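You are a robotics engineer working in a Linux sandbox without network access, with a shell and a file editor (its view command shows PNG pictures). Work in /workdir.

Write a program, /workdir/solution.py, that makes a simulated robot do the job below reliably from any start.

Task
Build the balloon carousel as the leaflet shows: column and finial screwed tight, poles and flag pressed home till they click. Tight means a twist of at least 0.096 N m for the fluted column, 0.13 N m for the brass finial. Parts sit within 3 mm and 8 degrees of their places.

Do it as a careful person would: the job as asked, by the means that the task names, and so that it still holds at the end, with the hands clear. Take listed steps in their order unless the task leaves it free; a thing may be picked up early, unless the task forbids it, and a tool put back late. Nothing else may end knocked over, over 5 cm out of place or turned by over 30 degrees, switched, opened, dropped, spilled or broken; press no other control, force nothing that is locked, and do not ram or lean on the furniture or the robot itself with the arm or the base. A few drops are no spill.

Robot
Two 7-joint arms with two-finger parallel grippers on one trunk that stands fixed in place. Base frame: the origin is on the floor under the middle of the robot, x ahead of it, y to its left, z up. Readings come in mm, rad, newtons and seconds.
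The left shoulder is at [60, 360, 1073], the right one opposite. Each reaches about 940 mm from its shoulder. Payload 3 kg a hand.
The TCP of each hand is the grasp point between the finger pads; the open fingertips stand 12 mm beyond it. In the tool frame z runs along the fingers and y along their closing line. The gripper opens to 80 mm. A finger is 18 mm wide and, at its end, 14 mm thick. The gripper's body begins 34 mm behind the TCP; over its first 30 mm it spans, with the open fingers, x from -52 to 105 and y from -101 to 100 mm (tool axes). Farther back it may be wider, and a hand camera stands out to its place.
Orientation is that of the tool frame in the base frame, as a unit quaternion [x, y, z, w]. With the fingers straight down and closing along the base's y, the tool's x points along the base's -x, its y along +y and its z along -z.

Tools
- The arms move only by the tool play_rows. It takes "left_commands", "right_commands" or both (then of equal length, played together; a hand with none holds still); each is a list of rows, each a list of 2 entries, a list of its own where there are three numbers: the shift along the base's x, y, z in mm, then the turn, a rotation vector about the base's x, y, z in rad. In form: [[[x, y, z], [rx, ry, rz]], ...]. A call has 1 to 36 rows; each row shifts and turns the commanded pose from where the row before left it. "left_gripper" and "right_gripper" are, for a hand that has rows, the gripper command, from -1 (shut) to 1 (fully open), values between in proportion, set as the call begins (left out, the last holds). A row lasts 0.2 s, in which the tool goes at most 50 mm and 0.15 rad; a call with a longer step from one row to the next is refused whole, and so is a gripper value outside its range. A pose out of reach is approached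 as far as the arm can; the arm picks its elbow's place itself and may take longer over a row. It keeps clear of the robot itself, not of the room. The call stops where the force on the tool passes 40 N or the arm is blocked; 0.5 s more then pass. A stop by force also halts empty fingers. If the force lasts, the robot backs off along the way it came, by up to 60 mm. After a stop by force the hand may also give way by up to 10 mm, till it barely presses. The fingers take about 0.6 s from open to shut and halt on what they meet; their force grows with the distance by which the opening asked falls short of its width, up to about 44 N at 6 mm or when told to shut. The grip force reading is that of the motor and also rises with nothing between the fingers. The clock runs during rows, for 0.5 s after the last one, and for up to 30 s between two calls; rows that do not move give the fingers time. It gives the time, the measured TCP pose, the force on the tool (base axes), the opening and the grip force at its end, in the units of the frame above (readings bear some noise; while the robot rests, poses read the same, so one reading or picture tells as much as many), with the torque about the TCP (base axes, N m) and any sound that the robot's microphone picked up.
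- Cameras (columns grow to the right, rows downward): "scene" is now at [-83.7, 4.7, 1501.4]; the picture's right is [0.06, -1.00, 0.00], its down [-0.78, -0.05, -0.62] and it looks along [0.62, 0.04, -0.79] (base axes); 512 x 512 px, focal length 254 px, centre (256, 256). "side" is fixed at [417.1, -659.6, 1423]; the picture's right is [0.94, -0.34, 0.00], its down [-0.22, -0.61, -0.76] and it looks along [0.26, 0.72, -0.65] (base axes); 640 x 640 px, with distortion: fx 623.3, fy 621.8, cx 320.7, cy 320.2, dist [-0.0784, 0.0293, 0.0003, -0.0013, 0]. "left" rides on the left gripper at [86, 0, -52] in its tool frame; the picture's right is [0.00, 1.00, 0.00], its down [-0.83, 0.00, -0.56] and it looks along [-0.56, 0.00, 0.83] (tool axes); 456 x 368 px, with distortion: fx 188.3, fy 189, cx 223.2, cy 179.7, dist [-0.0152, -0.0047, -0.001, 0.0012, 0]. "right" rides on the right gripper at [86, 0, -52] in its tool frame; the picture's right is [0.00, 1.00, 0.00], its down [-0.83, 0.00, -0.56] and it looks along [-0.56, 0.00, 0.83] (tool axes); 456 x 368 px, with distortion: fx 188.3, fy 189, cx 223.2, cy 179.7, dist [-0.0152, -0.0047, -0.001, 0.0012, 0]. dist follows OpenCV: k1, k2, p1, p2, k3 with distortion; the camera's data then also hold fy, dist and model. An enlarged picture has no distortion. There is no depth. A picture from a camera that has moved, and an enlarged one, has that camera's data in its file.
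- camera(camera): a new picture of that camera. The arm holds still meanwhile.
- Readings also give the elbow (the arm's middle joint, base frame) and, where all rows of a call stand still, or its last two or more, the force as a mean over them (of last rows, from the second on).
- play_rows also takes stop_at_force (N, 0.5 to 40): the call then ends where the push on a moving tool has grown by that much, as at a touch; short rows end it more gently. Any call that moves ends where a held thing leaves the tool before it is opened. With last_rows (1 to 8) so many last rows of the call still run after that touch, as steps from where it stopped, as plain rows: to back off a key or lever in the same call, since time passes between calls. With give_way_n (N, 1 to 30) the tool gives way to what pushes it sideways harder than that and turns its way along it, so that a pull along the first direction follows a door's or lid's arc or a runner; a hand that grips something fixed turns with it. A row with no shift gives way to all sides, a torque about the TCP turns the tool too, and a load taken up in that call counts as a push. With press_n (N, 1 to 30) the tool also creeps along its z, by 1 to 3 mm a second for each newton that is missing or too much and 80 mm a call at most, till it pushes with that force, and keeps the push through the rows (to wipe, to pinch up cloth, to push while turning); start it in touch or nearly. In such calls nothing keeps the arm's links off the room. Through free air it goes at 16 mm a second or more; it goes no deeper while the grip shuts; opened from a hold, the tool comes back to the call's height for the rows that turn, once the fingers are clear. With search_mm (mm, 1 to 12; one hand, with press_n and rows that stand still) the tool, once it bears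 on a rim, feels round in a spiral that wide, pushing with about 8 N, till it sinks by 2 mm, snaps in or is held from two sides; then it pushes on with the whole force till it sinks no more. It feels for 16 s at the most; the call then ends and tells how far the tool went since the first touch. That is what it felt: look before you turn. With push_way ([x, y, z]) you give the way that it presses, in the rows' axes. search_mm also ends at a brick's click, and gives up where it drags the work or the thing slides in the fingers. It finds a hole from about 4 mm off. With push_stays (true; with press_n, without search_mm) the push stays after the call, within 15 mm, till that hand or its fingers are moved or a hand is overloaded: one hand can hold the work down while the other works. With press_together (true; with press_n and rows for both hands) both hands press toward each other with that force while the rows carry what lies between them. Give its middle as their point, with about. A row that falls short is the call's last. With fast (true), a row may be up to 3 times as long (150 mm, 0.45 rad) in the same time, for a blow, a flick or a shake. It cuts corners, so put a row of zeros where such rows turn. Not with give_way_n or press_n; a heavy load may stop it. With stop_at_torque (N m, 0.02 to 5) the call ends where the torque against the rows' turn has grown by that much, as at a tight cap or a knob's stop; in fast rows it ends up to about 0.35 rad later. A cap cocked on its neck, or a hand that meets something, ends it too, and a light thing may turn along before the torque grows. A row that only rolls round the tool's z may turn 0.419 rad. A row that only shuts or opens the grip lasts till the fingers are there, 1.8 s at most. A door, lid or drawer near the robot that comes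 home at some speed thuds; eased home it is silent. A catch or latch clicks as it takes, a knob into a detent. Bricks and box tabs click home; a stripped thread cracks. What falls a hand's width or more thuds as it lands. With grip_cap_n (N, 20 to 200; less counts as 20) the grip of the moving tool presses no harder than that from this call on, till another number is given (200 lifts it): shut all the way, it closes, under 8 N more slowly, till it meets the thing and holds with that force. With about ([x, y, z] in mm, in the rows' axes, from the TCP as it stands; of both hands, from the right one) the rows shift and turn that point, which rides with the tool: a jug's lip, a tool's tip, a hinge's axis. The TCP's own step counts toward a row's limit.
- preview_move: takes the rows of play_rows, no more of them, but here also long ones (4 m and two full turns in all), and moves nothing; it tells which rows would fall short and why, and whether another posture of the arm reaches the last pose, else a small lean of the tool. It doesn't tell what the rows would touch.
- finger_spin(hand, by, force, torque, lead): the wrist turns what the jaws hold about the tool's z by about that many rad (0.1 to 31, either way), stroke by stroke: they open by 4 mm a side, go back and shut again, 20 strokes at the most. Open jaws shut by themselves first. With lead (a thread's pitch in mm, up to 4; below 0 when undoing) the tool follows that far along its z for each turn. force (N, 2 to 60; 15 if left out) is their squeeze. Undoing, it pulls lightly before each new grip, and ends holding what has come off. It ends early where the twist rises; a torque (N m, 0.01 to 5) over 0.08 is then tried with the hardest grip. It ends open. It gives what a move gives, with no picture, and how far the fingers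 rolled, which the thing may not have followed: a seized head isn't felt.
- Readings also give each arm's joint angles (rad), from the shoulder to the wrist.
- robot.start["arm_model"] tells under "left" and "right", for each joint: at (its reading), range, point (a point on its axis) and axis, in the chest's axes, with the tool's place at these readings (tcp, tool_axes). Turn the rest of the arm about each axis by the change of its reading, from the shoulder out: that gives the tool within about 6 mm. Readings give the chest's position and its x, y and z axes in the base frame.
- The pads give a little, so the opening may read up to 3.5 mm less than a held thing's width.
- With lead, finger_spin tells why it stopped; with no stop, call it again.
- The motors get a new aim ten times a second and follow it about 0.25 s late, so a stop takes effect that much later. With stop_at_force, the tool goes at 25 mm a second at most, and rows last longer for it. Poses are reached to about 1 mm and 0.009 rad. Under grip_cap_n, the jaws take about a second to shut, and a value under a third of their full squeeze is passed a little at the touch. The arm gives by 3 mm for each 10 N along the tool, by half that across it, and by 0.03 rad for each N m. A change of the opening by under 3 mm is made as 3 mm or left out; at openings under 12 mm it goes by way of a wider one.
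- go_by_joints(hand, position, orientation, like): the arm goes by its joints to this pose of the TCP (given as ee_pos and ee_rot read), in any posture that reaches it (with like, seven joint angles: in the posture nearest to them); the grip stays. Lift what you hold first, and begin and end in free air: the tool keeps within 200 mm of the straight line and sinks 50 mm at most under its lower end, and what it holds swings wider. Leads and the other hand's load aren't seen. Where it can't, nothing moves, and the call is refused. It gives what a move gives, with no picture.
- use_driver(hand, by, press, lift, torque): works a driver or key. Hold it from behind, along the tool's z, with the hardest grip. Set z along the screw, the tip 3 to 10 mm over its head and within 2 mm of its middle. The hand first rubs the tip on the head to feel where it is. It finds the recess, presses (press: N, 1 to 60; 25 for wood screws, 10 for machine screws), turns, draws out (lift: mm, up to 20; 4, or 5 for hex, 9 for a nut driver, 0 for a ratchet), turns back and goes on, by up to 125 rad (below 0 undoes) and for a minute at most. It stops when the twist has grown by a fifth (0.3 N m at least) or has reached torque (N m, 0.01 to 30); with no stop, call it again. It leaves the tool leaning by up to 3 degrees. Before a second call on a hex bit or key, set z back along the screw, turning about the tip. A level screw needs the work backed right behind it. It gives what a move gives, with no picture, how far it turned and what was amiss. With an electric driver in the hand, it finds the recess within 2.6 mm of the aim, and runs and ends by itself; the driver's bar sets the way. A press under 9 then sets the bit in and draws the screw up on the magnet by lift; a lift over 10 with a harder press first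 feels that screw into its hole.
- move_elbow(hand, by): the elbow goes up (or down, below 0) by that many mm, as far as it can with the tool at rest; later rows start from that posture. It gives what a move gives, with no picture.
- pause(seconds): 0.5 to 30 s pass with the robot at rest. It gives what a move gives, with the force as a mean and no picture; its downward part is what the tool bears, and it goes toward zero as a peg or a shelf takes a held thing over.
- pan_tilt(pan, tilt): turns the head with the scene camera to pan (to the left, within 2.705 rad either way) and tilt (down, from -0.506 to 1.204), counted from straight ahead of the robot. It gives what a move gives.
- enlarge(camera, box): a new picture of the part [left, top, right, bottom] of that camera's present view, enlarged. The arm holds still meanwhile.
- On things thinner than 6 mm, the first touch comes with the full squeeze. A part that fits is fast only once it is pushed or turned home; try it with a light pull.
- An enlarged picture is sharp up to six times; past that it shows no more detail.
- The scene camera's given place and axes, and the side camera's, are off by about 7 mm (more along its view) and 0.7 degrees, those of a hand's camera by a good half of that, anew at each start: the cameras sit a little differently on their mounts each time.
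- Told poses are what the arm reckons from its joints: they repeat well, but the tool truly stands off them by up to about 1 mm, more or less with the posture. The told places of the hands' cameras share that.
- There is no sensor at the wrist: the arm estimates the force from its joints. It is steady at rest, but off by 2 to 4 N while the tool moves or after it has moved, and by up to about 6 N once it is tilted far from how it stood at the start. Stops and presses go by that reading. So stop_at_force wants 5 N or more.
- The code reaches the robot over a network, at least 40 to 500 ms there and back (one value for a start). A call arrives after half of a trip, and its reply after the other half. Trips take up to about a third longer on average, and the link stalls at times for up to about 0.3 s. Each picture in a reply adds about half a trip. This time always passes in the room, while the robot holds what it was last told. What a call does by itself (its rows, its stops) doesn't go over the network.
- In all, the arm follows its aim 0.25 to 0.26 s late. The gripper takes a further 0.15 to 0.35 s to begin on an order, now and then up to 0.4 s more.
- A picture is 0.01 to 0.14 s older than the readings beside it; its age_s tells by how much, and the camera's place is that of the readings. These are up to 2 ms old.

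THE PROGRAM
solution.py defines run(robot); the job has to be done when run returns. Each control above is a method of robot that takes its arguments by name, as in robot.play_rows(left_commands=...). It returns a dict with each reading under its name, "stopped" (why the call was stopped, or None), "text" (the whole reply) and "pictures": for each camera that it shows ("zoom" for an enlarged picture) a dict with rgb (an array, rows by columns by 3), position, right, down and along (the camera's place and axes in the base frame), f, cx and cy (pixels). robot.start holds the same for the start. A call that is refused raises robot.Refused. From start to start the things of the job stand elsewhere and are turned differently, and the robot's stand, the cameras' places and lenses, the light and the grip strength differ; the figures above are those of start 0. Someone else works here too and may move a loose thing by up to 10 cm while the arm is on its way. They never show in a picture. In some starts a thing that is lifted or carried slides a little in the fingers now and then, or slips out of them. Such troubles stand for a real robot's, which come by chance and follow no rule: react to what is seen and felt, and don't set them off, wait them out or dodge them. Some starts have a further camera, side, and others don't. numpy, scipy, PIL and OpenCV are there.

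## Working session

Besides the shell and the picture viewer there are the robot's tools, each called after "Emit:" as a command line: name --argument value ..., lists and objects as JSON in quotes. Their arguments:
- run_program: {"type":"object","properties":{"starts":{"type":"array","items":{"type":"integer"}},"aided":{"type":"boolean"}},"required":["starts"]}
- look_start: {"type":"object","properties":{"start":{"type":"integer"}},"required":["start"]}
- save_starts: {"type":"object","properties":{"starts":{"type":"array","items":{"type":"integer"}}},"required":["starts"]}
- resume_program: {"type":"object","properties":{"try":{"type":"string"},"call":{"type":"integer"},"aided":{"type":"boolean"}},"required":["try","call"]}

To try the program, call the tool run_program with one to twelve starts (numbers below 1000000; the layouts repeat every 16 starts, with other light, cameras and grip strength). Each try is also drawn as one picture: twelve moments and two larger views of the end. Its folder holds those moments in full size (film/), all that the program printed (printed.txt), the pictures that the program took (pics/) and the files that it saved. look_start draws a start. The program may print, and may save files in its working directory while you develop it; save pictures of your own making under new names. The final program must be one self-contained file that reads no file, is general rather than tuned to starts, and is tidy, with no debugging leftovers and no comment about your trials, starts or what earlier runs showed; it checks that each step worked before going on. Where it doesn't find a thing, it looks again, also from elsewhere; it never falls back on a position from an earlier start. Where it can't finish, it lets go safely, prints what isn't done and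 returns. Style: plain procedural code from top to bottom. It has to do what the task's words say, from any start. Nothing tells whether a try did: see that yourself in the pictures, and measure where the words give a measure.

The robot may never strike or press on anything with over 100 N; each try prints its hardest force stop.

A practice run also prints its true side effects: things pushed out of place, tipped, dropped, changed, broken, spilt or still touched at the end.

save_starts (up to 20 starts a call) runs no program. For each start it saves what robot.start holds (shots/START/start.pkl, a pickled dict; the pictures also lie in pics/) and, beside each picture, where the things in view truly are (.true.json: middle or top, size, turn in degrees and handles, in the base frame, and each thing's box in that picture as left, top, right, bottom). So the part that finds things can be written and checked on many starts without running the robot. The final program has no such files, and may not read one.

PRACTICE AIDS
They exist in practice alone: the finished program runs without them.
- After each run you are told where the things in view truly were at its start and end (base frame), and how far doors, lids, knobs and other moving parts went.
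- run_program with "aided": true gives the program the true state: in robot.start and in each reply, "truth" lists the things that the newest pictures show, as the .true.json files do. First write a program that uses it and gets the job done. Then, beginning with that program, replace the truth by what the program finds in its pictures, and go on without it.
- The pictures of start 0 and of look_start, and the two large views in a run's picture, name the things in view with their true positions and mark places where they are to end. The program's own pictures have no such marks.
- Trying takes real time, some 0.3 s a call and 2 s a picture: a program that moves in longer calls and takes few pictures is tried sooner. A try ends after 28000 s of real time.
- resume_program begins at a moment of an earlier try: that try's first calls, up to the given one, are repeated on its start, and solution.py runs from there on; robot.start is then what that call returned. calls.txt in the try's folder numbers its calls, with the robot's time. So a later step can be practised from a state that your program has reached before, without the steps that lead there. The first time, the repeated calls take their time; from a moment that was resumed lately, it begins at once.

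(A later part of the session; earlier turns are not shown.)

```bash
cd /workdir; ls src; wc -l src/*.py; diff -rq src /tmp/src_052; grep -n "def lower" -A45 src/*.py | head -90
```

```text
a_head.py
b_parts.py
c_vision.py
d_find.py
e_arms.py
f_look.py
g_take.py
h_build.py
i_finish.py
   106 src/a_head.py
   142 src/b_parts.py
   311 src/c_vision.py
   346 src/d_find.py
   330 src/e_arms.py
   176 src/f_look.py
   439 src/g_take.py
   279 src/h_build.py
   194 src/i_finish.py
  2323 total
src/g_take.py:118:def lower(robot, hand, depth, force=7):
src/g_take.py-119-    """Go straight down, ever slower, till the tool is pushed back; tells how much of the depth is left."""
src/g_take.py-120-    goal, before, left = tool_pose(hand)[0][2] - depth, np.inf, depth
src/g_take.py-121-    for limit in range(force, force + 4):  # the arm's own friction can pass for a touch
src/g_take.py-122-        steps = np.linspace(3.5, 1.2, int(np.clip(left / 2.35 + 1, 1, 36)))
src/g_take.py-123-        play(robot, hand, [[-step * UP, np.zeros(3)] for step in steps * left / steps.sum()], stop_at_force=limit)
src/g_take.py-124-        left = tool_pose(hand)[0][2] - goal
src/g_take.py-125-        if left < 1.2 or before - left < 1 or state["reading"][f"{hand}_force"][2] > 0.6 * limit:
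src/g_take.py-126-            break
src/g_take.py-127-        before = left
src/g_take.py-128-    return left
src/g_take.py-129-
src/g_take.py-130-
src/g_take.py-131-def lift(robot, hand, height):
src/g_take.py-132-    reply = shift(robot, hand, height * UP, step=10)
src/g_take.py-133-    if reply["stopped"]:
src/g_take.py-134-        raise Setback(reply["stopped"])
src/g_take.py-135-
src/g_take.py-136-
src/g_take.py-137-def descend(robot, hand, name, tool, hover, beyond=0):
src/g_take.py-138-    """Bring the fingers straight down by a part; by going some way beyond, they feel for the table."""
src/g_take.py-139-    steer(robot, hand, raised(tool, hover))
src/g_take.py-140-    if lower(robot, hand, tool_pose(hand)[0][2] - tool[0][2] + beyond) > 3 + beyond:
src/g_take.py-141-        raise Setback(f"the fingers met something over the {name}")
src/g_take.py-142-    touch = tool_pose(hand)
src/g_take.py-143-    if state["reading"]["stopped"]:
src/g_take.py-144-        lift(robot, hand, 1.5)
src/g_take.py-145-    elif beyond:  # the arm may be strained against the table
src/g_take.py-146-        lift(robot, hand, 2 * beyond)
src/g_take.py-147-        steer(robot, hand, (np.r_[tool[0][:2], touch[0][2] + 1.5], tool[1]))
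src/g_take.py-148-
src/g_take.py-149-
src/g_take.py-150-def locate(views, name):
src/g_take.py-151-    """See whether a loose part is where it is thought to be; tells how far it is from there."""
src/g_take.py-152-    kind, before = kind_of(name), things[name]
src/g_take.py-153-    mark_sight(views, name)
src/g_take.py-154-    pose, sure = settle_pose(views, name, before)
src/g_take.py-155-    if sure * min(1.0, float(colour_score(views, name, pose))) ** 0.5 < 0.36:
src/g_take.py-156-        pose, sure = search(views, name, before[0] + before[1] @ key_of(kind) + grid(*[np.arange(-30, 31, 3)] * 3))
src/g_take.py-157-    if sure < 0.36:
src/g_take.py-158-        state["lost_at"] = before[0]
src/g_take.py-159-        raise Setback(f"the {name} is not where it was")
src/g_take.py-160-    things[name] = pose
src/g_take.py-161-    set_base(things["base"])
src/g_take.py-162-    ends = on_axis(0, length_of(kind), 2)
src/g_take.py-163-    return np.linalg.norm(place_points(pose, ends) - place_points(before, ends), axis=1).max()
```

```bash
cd /workdir; grep -n 'lower\|look_at_load\|>>>>' runs/053_start126/trace.txt | cut -c1-220 | tail -70; cat runs/053_start126/printed.txt | tail -20
```

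```text
373:   621  449   lower right 55.89 6  -> -1.11 z [658.1  14.8 855.4] F [2.2, -0.6, -0.7] op 29.6 clicked False
383:   646  465   lower left 48.19  -> -0.51 z [827.8 118.8 754.3] F [0.8, 1.8, 0.2] op 43.2 clicked False
388:   655  471   look_at_load   -> None <[ 3.7  0.1 31.4] h-70 t169.5><[692.5  68.4 892.3] h86 t0.8>
395:   667  478   lower left 54.94 6  -> 0.04 z [695.6  69.2 853.3] F [-2.3, 0.3, -0.3] op 30.0 clicked False
405:   683  491   lower left 38.66  -> 0.06 z [652.1 366.6 759.3] F [0.5, 1.1, -0.7] op 37.1 clicked False
409:   690  497   look_at_load   -> None <[-2.3 -0.2 37.4] h132 t178.9><[646.2  59.8 918.7] h-79 t0.9>
415:   697  504   lower left 53.18 6  -> 42.98 z [649.9  62.4 932.4] F [0.1, 0.5, 0.2] op 23.3 clicked False
417:   699  506   look_at_load   -> None <[-2.2 -0.1 37.7] h132 t179.6><[648.7  61.2 916.1] h-79 t0.5>
423:   703  510   lower left 52.55 6  -> 42.35 z [649.8  61.8 932.1] F [-0.1, 1.0, -0.2] op 23.3 clicked False
425:   705  512   look_at_load   -> None <[-2.2 -0.1 37.7] h132 t179.7><[648.   60.2 916.6] h-79 t0.2>
431:   714  517   lower left 52.94 6  -> 3.34 z [648.   60.7 893.1] F [-0.3, -0.7, 4.4] op 23.3 clicked False
443:   733  528   lower left 52.41  -> 3.81 z [797.8 430.2 733.2] F [-0.2, 1.1, -0.5] op 0.0 clicked False
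448:   763  547   lower left 48.58  -> -0.32 z [877.4 426.7 736.3] F [0.3, 0.9, -1.0] op 38.0 clicked False
453:   771  553   look_at_load   -> None <[ 1.8  0.3 14.4] h143 t156.7><[652.2  62.9 918. ] h57 t0.6>
463:   776  560   look_at_load   -> None <[ 1.8  0.2 14.4] h143 t156.7><[648.4  60.9 915.7] h57 t0.5>
471:   780  565   lower left 14.91 6  -> 13.51 z [644.9  58.7 917.6] F [-0.2, 1.4, 0.1] op 23.4 clicked False
474:   781  567   look_at_load   -> None <[ 1.7  0.2 14.4] h143 t156.8><[648.4  60.6 916.3] h57 t0.4>
482:   788  575   lower left 14.62 6  -> 13.22 z [644.9  58.4 917.4] F [0.7, 0.7, 0.3] op 23.4 clicked False
485:   789  577   look_at_load   -> None <[ 1.7  0.2 14.4] h143 t156.8><[648.4  60.3 916.2] h57 t0.6>
492:   794  583   lower left 15.13 6  -> 13.43 z [646.7  59.3 917.6] F [1.0, 1.0, -0.4] op 23.4 clicked False
495:   795  585   look_at_load   -> None <[ 1.7  0.2 14.5] h143 t156.8><[650.3  60.7 916.6] h57 t0.4>
502:   802  593   lower left 13.63 6  -> 13.23 z [643.1  58.1 917.5] F [1.5, 0.6, -0.3] op 23.4 clicked False
505:   803  595   look_at_load   -> None <[ 1.8  0.2 14.4] h143 t156.8><[646.6  60.4 916.3] h56 t0.5>
513:   810  603   lower left 14.45 6  -> 10.65 z [648.9  60.3 914.7] F [1.1, 0.4, 0.1] op 23.4 clicked False
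516:   811  605   look_at_load   -> None <[ 1.7  0.3 14.5] h144 t157.1><[651.   62.4 915.5] h56 t0.4>
525:   816  612   look_at_load   -> None <[ 1.7  0.1 14.5] h143 t157.3><[646.3  62.  916.7] h56 t1.3>
532:   823  620   lower left 14.99 6  -> 13.49 z [641.7  62.2 917.6] F [0.7, -0.5, 0.1] op 23.4 clicked False
535:   824  622   look_at_load   -> None <[ 1.6  0.1 14.5] h143 t157.3><[645.9  64.6 916.3] h56 t0.8>
543:   831  630   lower left 13.76 6  -> 13.26 z [642.7  60.1 917.6] F [1.3, 0.9, 0.2] op 23.4 clicked False
546:   832  632   look_at_load   -> None <[ 1.6  0.1 14.5] h143 t157.3><[646.4  61.6 916.9] h56 t0.7>
553:   839  640   lower left 14.50 6  -> 13.20 z [639.5  59.6 917.4] F [-0.1, 0.9, -0.2] op 23.4 clicked False
556:>>>>>> Looking again: the finial does not go in.
577:   866  663   look_at_load   -> None <[ 1.7  0.2 14.4] h143 t157.2><[646.3  63.5 916.5] h56 t0.5>
585:   874  671   lower left 14.14 6  -> 13.24 z [642.7  60.7 917.5] F [0.5, 1.2, -0.1] op 23.4 clicked False
588:   875  673   look_at_load   -> None <[ 1.7  0.2 14.4] h143 t157.1><[645.9  62.3 916.7] h56 t0.3>
595:   882  681   lower left 14.89 6  -> 13.39 z [643.2  61.  917.5] F [0.6, -0.3, 0.3] op 23.4 clicked False
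598:   883  683   look_at_load   -> None <[ 1.7  0.3 14.4] h144 t157.4><[647.   63.  916.6] h56 t0.6>
606:   888  689   lower left 14.60 6  -> 13.50 z [644.1  62.3 917.6] F [0.3, 1.3, -0.5] op 23.4 clicked False
609:   889  691   look_at_load   -> None <[ 1.7  0.2 14.4] h144 t157.3><[647.6  63.5 916.5] h56 t0.4>
617:   894  696   lower left 14.30 6  -> 13.30 z [641.1  59.8 917.5] F [0.3, 0.1, -0.1] op 23.4 clicked False
620:   895  698   look_at_load   -> None <[ 1.7  0.2 14.4] h144 t157.4><[645.1  62.1 916.4] h56 t0.6>
628:   901  704   lower left 14.62 6  -> 10.32 z [646.7  62.3 914.6] F [1.7, 0.4, -0.2] op 23.4 clicked False
631:   902  706   look_at_load   -> None <[ 1.7  0.3 14.5] h144 t157.4><[649.1  64.3 916.3] h56 t0.3>
640:   904  710   look_at_load   -> None <[ 1.7  0.3 14.5] h144 t157.6><[644.3  63.9 917.2] h56 t0.7>
648:   911  718   lower left 14.49 6  -> 13.29 z [640.2  63.4 917.6] F [1.1, 2.1, 0.3] op 23.4 clicked False
651:   912  720   look_at_load   -> None <[ 1.7  0.2 14.5] h144 t157.6><[643.7  65.1 916.6] h56 t0.1>
659:   919  728   lower left 14.15 6  -> 13.25 z [640.8  61.3 917.7] F [0.2, 1.0, -0.7] op 23.4 clicked False
662:   920  730   look_at_load   -> None <[ 1.7  0.2 14.5] h144 t157.6><[644.5  63.3 916.4] h56 t0.3>
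669:   925  735   lower left 14.46 6  -> 13.16 z [638.3  60.7 917.6] F [0.3, 1.4, 0.1] op 23.4 clicked False
672:>>>>>> Looking again: the finial does not go in.
674:   938  742    lower left 30.31 6  -> 3.81 z [874.8 424.  736.6] F [0.8, 0.8, 0.1] op 23.4 clicked False
698:   990  783   lower left 47.10  -> 0.10 z [874.1 423.4 736.4] F [0.3, 1.1, 0.3] op 37.4 clicked False
703:   998  788   look_at_load   -> None <[-9.8 -0.1 14.5] h-103 t156.4><[646.8  61.5 916.6] h-109 t0.6>
712:  1001  793   look_at_load   -> None <[-9.4  0.1 14. ] h-103 t155.8><[643.1  64.7 917.1] h-108 t0.8>
719:  1006  798   lower left 14.90 6  -> 11.30 z [640.7  67.  918. ] F [0.5, 1.0, 0.8] op 23.4 clicked False
722:  1006  800   look_at_load   -> None <[-9.3  0.2 13.9] h-103 t155.6><[643.   65.8 916.3] h-108 t0.4>
729:  1011  805   lower left 14.86 6  -> 11.66 z [640.6  66.  918. ] F [0.1, -0.8, -1.0] op 23.4 clicked False
732:  1012  807   look_at_load   -> None <[-9.3  0.3 13.8] h-103 t155.4><[643.2  65.  916.1] h-109 t0.3>
739:  1019  815   lower left 14.76 6  -> 11.56 z [641.2  65.5 918.1] F [0.1, 0.0, 0.4] op 23.4 clicked False
742:  1020  817   look_at_load   -> None <[-9.4  0.2 13.9] h-103 t155.5><[643.6  64.1 916.3] h-108 t0.2>
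749:  1025  822   lower left 15.01 6  -> 11.61 z [639.6  66.3 918.1] F [0.4, 0.3, -0.3] op 23.4 clicked False
752:  1026  824   look_at_load   -> None <[-9.4  0.2 13.9] h-103 t155.4><[641.7  65.  916.1] h-109 t0.1>
759:  1032  830   lower left 14.38 6  -> 8.28 z [645.3  63.4 914.7] F [3.6, 0.1, -0.6] op 23.4 clicked False
774:  1048  844   lower left 40.50  -> -0.90 z [643.9  64.1 911.7] F [0.7, 1.1, 0.0] op 37.4 clicked False
791:  1263  904   lower left 42.72  -> 4.02 z [633.4 187.7 735.2] F [1.6, 1.3, -1.5] op 26.4 clicked False
796:  1274  910   look_at_load   -> None <[-2.5  0.3 13.3] h99 t135.2><[642.3  62.7 964.3] h-37 t1.5>
803:  1283  918   lower left 11.90 6  -> 4.20 z [647.6  72.8 925.4] F [-0.1, -1.6, 6.0] op 12.3 clicked False
818:  1302  934   lower left 47.50  -> -0.10 z [644.1  63.9 928.7] F [-0.6, 0.3, -0.3] op 27.3 clicked False
830:>>>>>> The carousel is built.
831:>>>>>> real 2046 cpu 99
Looking again: the column does not go in.
Looking again: the finial does not go in.
Looking again: the finial does not go in.
The carousel is built.
real 2046 cpu 99
```

```bash
cd /workdir; cat src/h_build.py
```

```text
# ---------------------------------------------------------------- putting the parts on

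# a part's seat over the base's foot; and over that seat, the height at which it meets its place and one that it
# only gets under when it has gone in
FITS = dict(column=(42, 12, 8), pole=(31, 11, 7), balloon=(60, 93, 85), canopy=(134, 47, 3), finial=(172, 9, 7.8),
            flag=(193, 8, 6))
QUARTERS = dict(red=0, yellow=1, green=2, blue=3)  # counter-clockwise, seen from above
PENNANT_QUARTERS = 1.5
LOW_PARTS = (*BALLOONS, "canopy", "finial", "flag")
NUDGES = ((0, 0), (0, 0), (-1.8, 0), (1.8, 0), (-3.4, 0), (0, 1.5), (0, -1.5), (3, 0))  # toward the camera, and across


def out_of_reach(names, place, finished):
    """Which of some parts the hands would not get at if the base, or the finished carousel, stood at a place."""
    known, axes, blocked = dict(things), things["base"][1], []
    for name in ("column", *POLES):
        things.pop(name, None)
    things["base"] = (place, axes)
    for kind in ("column", "pole", "balloon", "canopy") if finished else ():
        for number, seat in enumerate(SOCKETS if kind in ("pole", "balloon") else np.zeros((1, 3))):
            things[f"{kind} to come {number}"] = (place + axes @ seat + FITS[kind][0] * UP, axes)
    for name in names:
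        if name in things and np.linalg.norm(things[name][0] - place) < 400:
            ways = grasps(name, (0,))
            if not any(np.isfinite(rank_descents(hand, ways["tool"], ways["hover"], ways["opening"], [other(hand)])[1])
                       .sum() > 1 for hand in HANDS):
                blocked.append(name)
    things.clear()
    things.update(known)
    return blocked


def hindrance(place):
    """What it costs that the carousel, at a place, would be in the way of taking the other parts."""
    blocked = out_of_reach(LOW_PARTS, place, True)
    return 1.5 * len(blocked) + 10 * len(out_of_reach(blocked, place, False))


def bring_base_near(robot):
    """Slide the base by its stud to where both hands reach it and have room, unless it stands there."""
    place, axes = things["base"]
    spots, gap, costs = free_spots(place, 200, 115, ["base"])
    shoulders = np.array([arms[hand]["point"][0, :2] for hand in HANDS])
    way = np.linalg.norm((spots - place)[:, :2], axis=1)
    costs += np.maximum(cdist(spots[:, :2], shoulders).max(1) - 745, 0) / 10 + way / 100 + 1.5 * (way > 5)
    costs += np.maximum(np.abs(spots[:, 1]) - 90, 0) / 25
    side = round(len(spots) ** 0.5)
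    steps = (side // 2 + np.multiply.outer(np.linspace(0, 1, 20), (spots - place)[:, :2] / 10)).transpose(2, 0, 1)
    narrowest = ndimage.map_coordinates(gap.reshape(side, side), steps, order=1, mode="nearest").min(0)
    costs[(way > 5) & ((narrowest < min(76, gap[way.argmin()] - 2)) | (gap < 76))] = np.inf
    best = min(far_apart(spots, costs, 8, 35), key=lambda pick: costs[pick] + hindrance(spots[pick]))
    goals = dict(poses=(spots[best][None], axes[None]), hover=38, costs=0)
    if way[best] > 5 and pick_up(robot, "base", goals):
        hand, way = load["hand"], (spots[best] - things["base"][0]) * [1, 1, 0]
        shift(robot, hand, 2.5 * UP)
        shift(robot, hand, way, step=6, stop_at_force=22)
        shift(robot, hand, -2.5 * UP)
        set_base((np.r_[load_pose()[0][:2], state["table"]], things["base"][1]))
        release(robot)
        if not look_at_base(robot, hand):
            raise Setback("the base did not come along")


def quarter_of(name):
    """Which of the base's four sockets a fitted pole or balloon is at."""
    return round(np.arctan2(seats[name][0][1], seats[name][0][0]) / (np.pi / 2)) % 4


def pennant_heading():
    return heading(things["base"][1]) + (quarter_of("balloon red") + PENNANT_QUARTERS) * np.pi / 2


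def seat_goals(name):
    """The poses at which a part may be let go on the carousel."""
    kind = kind_of(name)
    seat, entry, _ = FITS[kind]
    places = [np.zeros(3)]
    if kind == "pole":
        places = np.delete(SOCKETS, [quarter_of(pole) for pole in POLES if pole in seats], 0)
    elif kind == "balloon":
        places = SOCKETS
        if "balloon red" in seats:
            places = [SOCKETS[(quarter_of("balloon red") + QUARTERS[name.split()[1]]) % 4]]
    heights = {"balloon": [28, 42, 58, 75], "flag": [2]}.get(kind, [0])
    which, yaw, height = grid(range(len(places)), YAWS[::6] if kind == "canopy" else YAWS, heights).T
    places = np.array(places)[which.astype(int)] + seat * UP
    poses = compose(things["base"], (places + np.outer(height, UP), about(2, yaw)))
    costs = height / 25
    if kind == "pole":
        costs += (poses[0][:, 0].max() - poses[0][:, 0]) / 50  # the far sockets are the harder ones to come back to
    elif kind == "flag":
        costs += 0.3 * np.abs(wrap(heading(poses[1]) - pennant_heading()))
    return dict(poses=poses, hover=entry + (40 if kind == "flag" else 16) - height, costs=costs, seats=places,
                heights=height, entries=place_points(things["base"], places + entry * UP))


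def look_at_base(robot, hand):
    """Measure the base, or the canopy on it, from where a hand is; tells whether it shows."""
    name, seat = top_piece()
    pose = compose((np.r_[things["base"][0][:2], state["table"]], things["base"][1]), seat)
    view, found = snap(robot, hand, pose[0] + key_of(name) + ring(60, 0, 8), 14), []
    for reach in (5, 16):
        place = compose(slide([view], name, pose, [name], LEVEL[:2], reach)[0], invert(seat))[0]
        found.append(fit_carousel([view], place, 0.6))
        if surety(found[-1]) > 0.5:
            break
    base, sure = max(found, key=surety)
    if sure > 0.33:
        set_base(base)
    return sure > 0.33


def look_at_tip(robot, hand, name):
    """Measure the top end of a fitted part; where it doesn't show well, it is taken to stand straight on its seat."""
    kind = kind_of(name)
    tip = UP * length_of(kind)
    view = snap(robot, hand, place_points(things[name], np.array([tip, tip - 20 * UP])), 14)
    pose = slide([view], kind, things[name], [name], LEVEL[:2], 2)[0]
    pose, sure = fit([view], kind, pose, [name], [1.5, 1.5, 0.4, 0.003, 0.003, 0.01], reaches=(1.5, 1, 0.6, 0.4))
    thought, seen = (place_points(at, tip[None])[0] for at in (things[name], pose))
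    return seen if sure > 0.55 and np.linalg.norm((seen - thought)[:2]) < 1.6 else thought


def look_at_seat(robot, seat):
    """Measure where the held part has to go."""
    hand, name = load["hand"], load["name"]
    things[name] = load_pose()
    try:
        if not look_at_base(robot, hand):
            raise Setback("the base is not where it was")
        place = place_points(things["base"], seat[None])[0]
        post = {"finial": "column", "flag": "finial"}.get(name)
        if kind_of(name) == "balloon":
            post = min(POLES, key=lambda pole: np.linalg.norm(seats[pole][0] - seat))
        if post:
            place[:2] = look_at_tip(robot, hand, post)[:2]
        return place
    finally:
        del things[name]


def height_of(name):
    """How far over its seat a fitted part is."""
    return seats[name][0][2] - FITS[kind_of(name)][0]


def set_seat(name, height, axes=None):
    """Note how far over its seat a fitted part is, and how it is turned."""
    axes = seats[name][1] if axes is None else things["base"][1].T @ about(2, heading(axes))
    seats[name] = (np.r_[seats[name][0][:2], FITS[kind_of(name)][0] + max(height, 0)], axes)
    set_base(things["base"])


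def gauge(robot, hand, name):
    """Measure a fitted part from where a hand is; tells whether it is seen to be in its place."""
    kind = kind_of(name)
    eye = compose(tool_pose(hand), (CAMERA_AT, CAMERA_AXES))[0]
    if unit(eye - things[name][0] - length_of(kind) * UP)[2] > 0.95 or not look_at_base(robot, hand):
        return False
    view = snap_part(robot, hand, name, things[name], 12)
    pose = slide([view], kind, things[name], [name], np.array([UP, 0.2 * view["tool"][1][:, 1]]), 7)[0]
    pose, sure = fit([view], kind, pose, [name], [0.4, 0.4, 4, 0.02, 0.02, 0.3 if kind == "flag" else 0.01], pivot=0)
    height = pose[0][2] - things["base"][0][2] - FITS[kind][0]
    if sure > 0.33 and -2.5 < height < (2.5 if kind in ("balloon", "canopy") else FITS[kind][2]):
        set_seat(name, height, pose[1])
        return True
    return False


def inspect(robot, hand, name, from_here=True):
    """See that a part is in its place, from where the hand is or else from other sides."""
    middle = things[name][0] + length_of(kind_of(name)) / 2 * UP
    inward = things["base"][0] - things[name][0] - 10 * toward_shoulder(hand, middle)
    bearing = np.arctan2(inward[1], inward[0])
    if from_here and gauge(robot, hand, name):
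        return
    for swing in (0, -1.1, 1.1):
        if aim_camera(robot, hand, middle, 210, bearing + swing, 0.85, name) and gauge(robot, hand, name):
            return
    state.update(lost_at=middle, doubted=name)
    raise Setback(f"the {name} is not seen in its place")


def press(robot, hand):
    """Push down on what the jaws hold, harder and harder, till it clicks."""
    way = unit(0.18 * toward_shoulder(hand, tool_pose(hand)[0]) - UP)  # an arm under load creeps outward
    for force in (12, 17, 22, 28):
        if not state["clicked"]:
            play(robot, hand, [STILL] * 9, press_n=force, push_way=way.tolist())


def hold_over(robot, place, height):
    """Hold the part upright at a height over a place, with the canopy's eyelets over the poles."""
    axes = load_pose()[1]
    axes = turn(np.cross(axes[:, 2], UP)) @ axes
    if load["name"] == "canopy":
        axes = about(2, wrap(heading(things["base"][1]) - heading(axes), np.pi / 2)) @ axes
    steer(robot, load["hand"], compose((place + height * UP, axes), invert(load["pose"])), load["pose"][0])


def put_on(robot, name):
    """Bring the held part to the carousel and lower it into its place; if it meets the rim, try a little aside."""
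    hand, kind = load["hand"], kind_of(name)
    _, entry, inside = FITS[kind]
    take_turn(robot, hand)
    goals = seat_goals(name)
    choice = carry(robot, goals)
    if choice is None:
        raise Setback(f"there is no way to bring the {name} to its place")
    seat, stop, hover = goals["seats"][choice], goals["heights"][choice], goals["hover"][choice]
    state["clicked"], inside = False, min(inside, stop + 10)
    across = tool_pose(hand)[1][:, 1] * [1, 1, 0]
    for nudge in np.array(NUDGES) @ [np.cross(UP, across), across]:
        for _ in range(3):
            look_at_load(robot)
            place, pose = look_at_seat(robot, seat), load_pose()
            if np.linalg.norm((pose[0] - place)[:2]) < 2.5 and tilt(pose[1]) < 0.04:
                break
            hold_over(robot, place, stop + hover)
        hold_over(robot, place + nudge, entry + 4)
        lower(robot, hand, load_pose()[0][2] - place[2] - stop + 1.5 * (stop < 10), 6)
        check_load()
        if kind in ("column", "pole") and load_pose()[0][2] - place[2] < inside:
            look_at_load(robot)  # it may have been pushed up between the pads
        if load_pose()[0][2] - place[2] < inside:
            if kind == "pole":
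                press(robot, hand)
            seats[name] = (seat, LEVEL)
            set_seat(name, 0 if kind == "balloon" else load_pose()[0][2] - place[2], load_pose()[1])
            load["hover"] = max(25, length_of(kind) - load["height"] + 26, entry - stop + 5)
            if kind == "flag":
                load["opening"] = 2 * PENNANT[1, 0] + 10
            return release(robot)
        lift(robot, hand, place[2] + stop + hover - load_pose()[0][2])
    raise Setback(f"the {name} does not go in")


def shift_aside(robot, name):
    """Lay a loose part where it is handier, and on its side if it is upside down; tells whether there is a way to."""
    skews = np.arange(-3, 5) * 0.4 if kind_of(name) == "balloon" else np.arange(-2, 3) * 0.4
    if not pick_up(robot, name, spare_goals(name, things[name]), skews):
        return False
    lift(robot, load["hand"], load["hover"])
    place, axes = load["origin"]
    hinge, angles = tool_pose(load["hand"])[1][:, 1] * np.sign(slant_of(load["pose"])), [0]
    if stance(load["origin"]) == HEADLONG:
        angles = np.linspace(min(tilt(axes) - LYING[kind_of(name)], 1.3), 0, 14)
    lay_down(robot, *(spare_goals(name, (place, turn(angle * hinge) @ axes)) for angle in angles))
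    return True


def clear_the_way(robot):
    """Bring out the parts that the hands would not get at behind the finished carousel."""
    for name in out_of_reach(LOW_PARTS, things["base"][0], True):
        shift_aside(robot, name)


def make_room(robot, name):
    """Lay aside the nearest of the loose parts that hem one in; tells whether there is one to lay aside."""
    centres = {near: balls_at(kind_of(near), pose)[:, :2] for near, pose in things.items() if near not in seats}
    gaps = {near: cdist(centres[near], centres[name]).min() for near in LOW_PARTS if near in centres and near != name}
    return any(shift_aside(robot, near) for near in sorted(gaps, key=gaps.get) if gaps[near] < 85)


def fetch(robot, name):
    """Take a part so that it can go on the carousel; one that lies badly for that is first laid better."""
    if name not in things:
        raise Missing(f"the {name} is not to be seen")
    for attempt in range(6):
        if attempt or stance(things[name]) != STANDING:
            look_closely(robot, name)
        if pick_up(robot, name, seat_goals(name)):
            return lift(robot, load["hand"], load["hover"])
        remedies = (shift_aside, push_out, make_room) if attempt % 2 else (shift_aside, make_room, push_out)
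        if not any(remedy(robot, name) for remedy in remedies):
            break
    raise Setback(f"there is no way to take the {name}")
```

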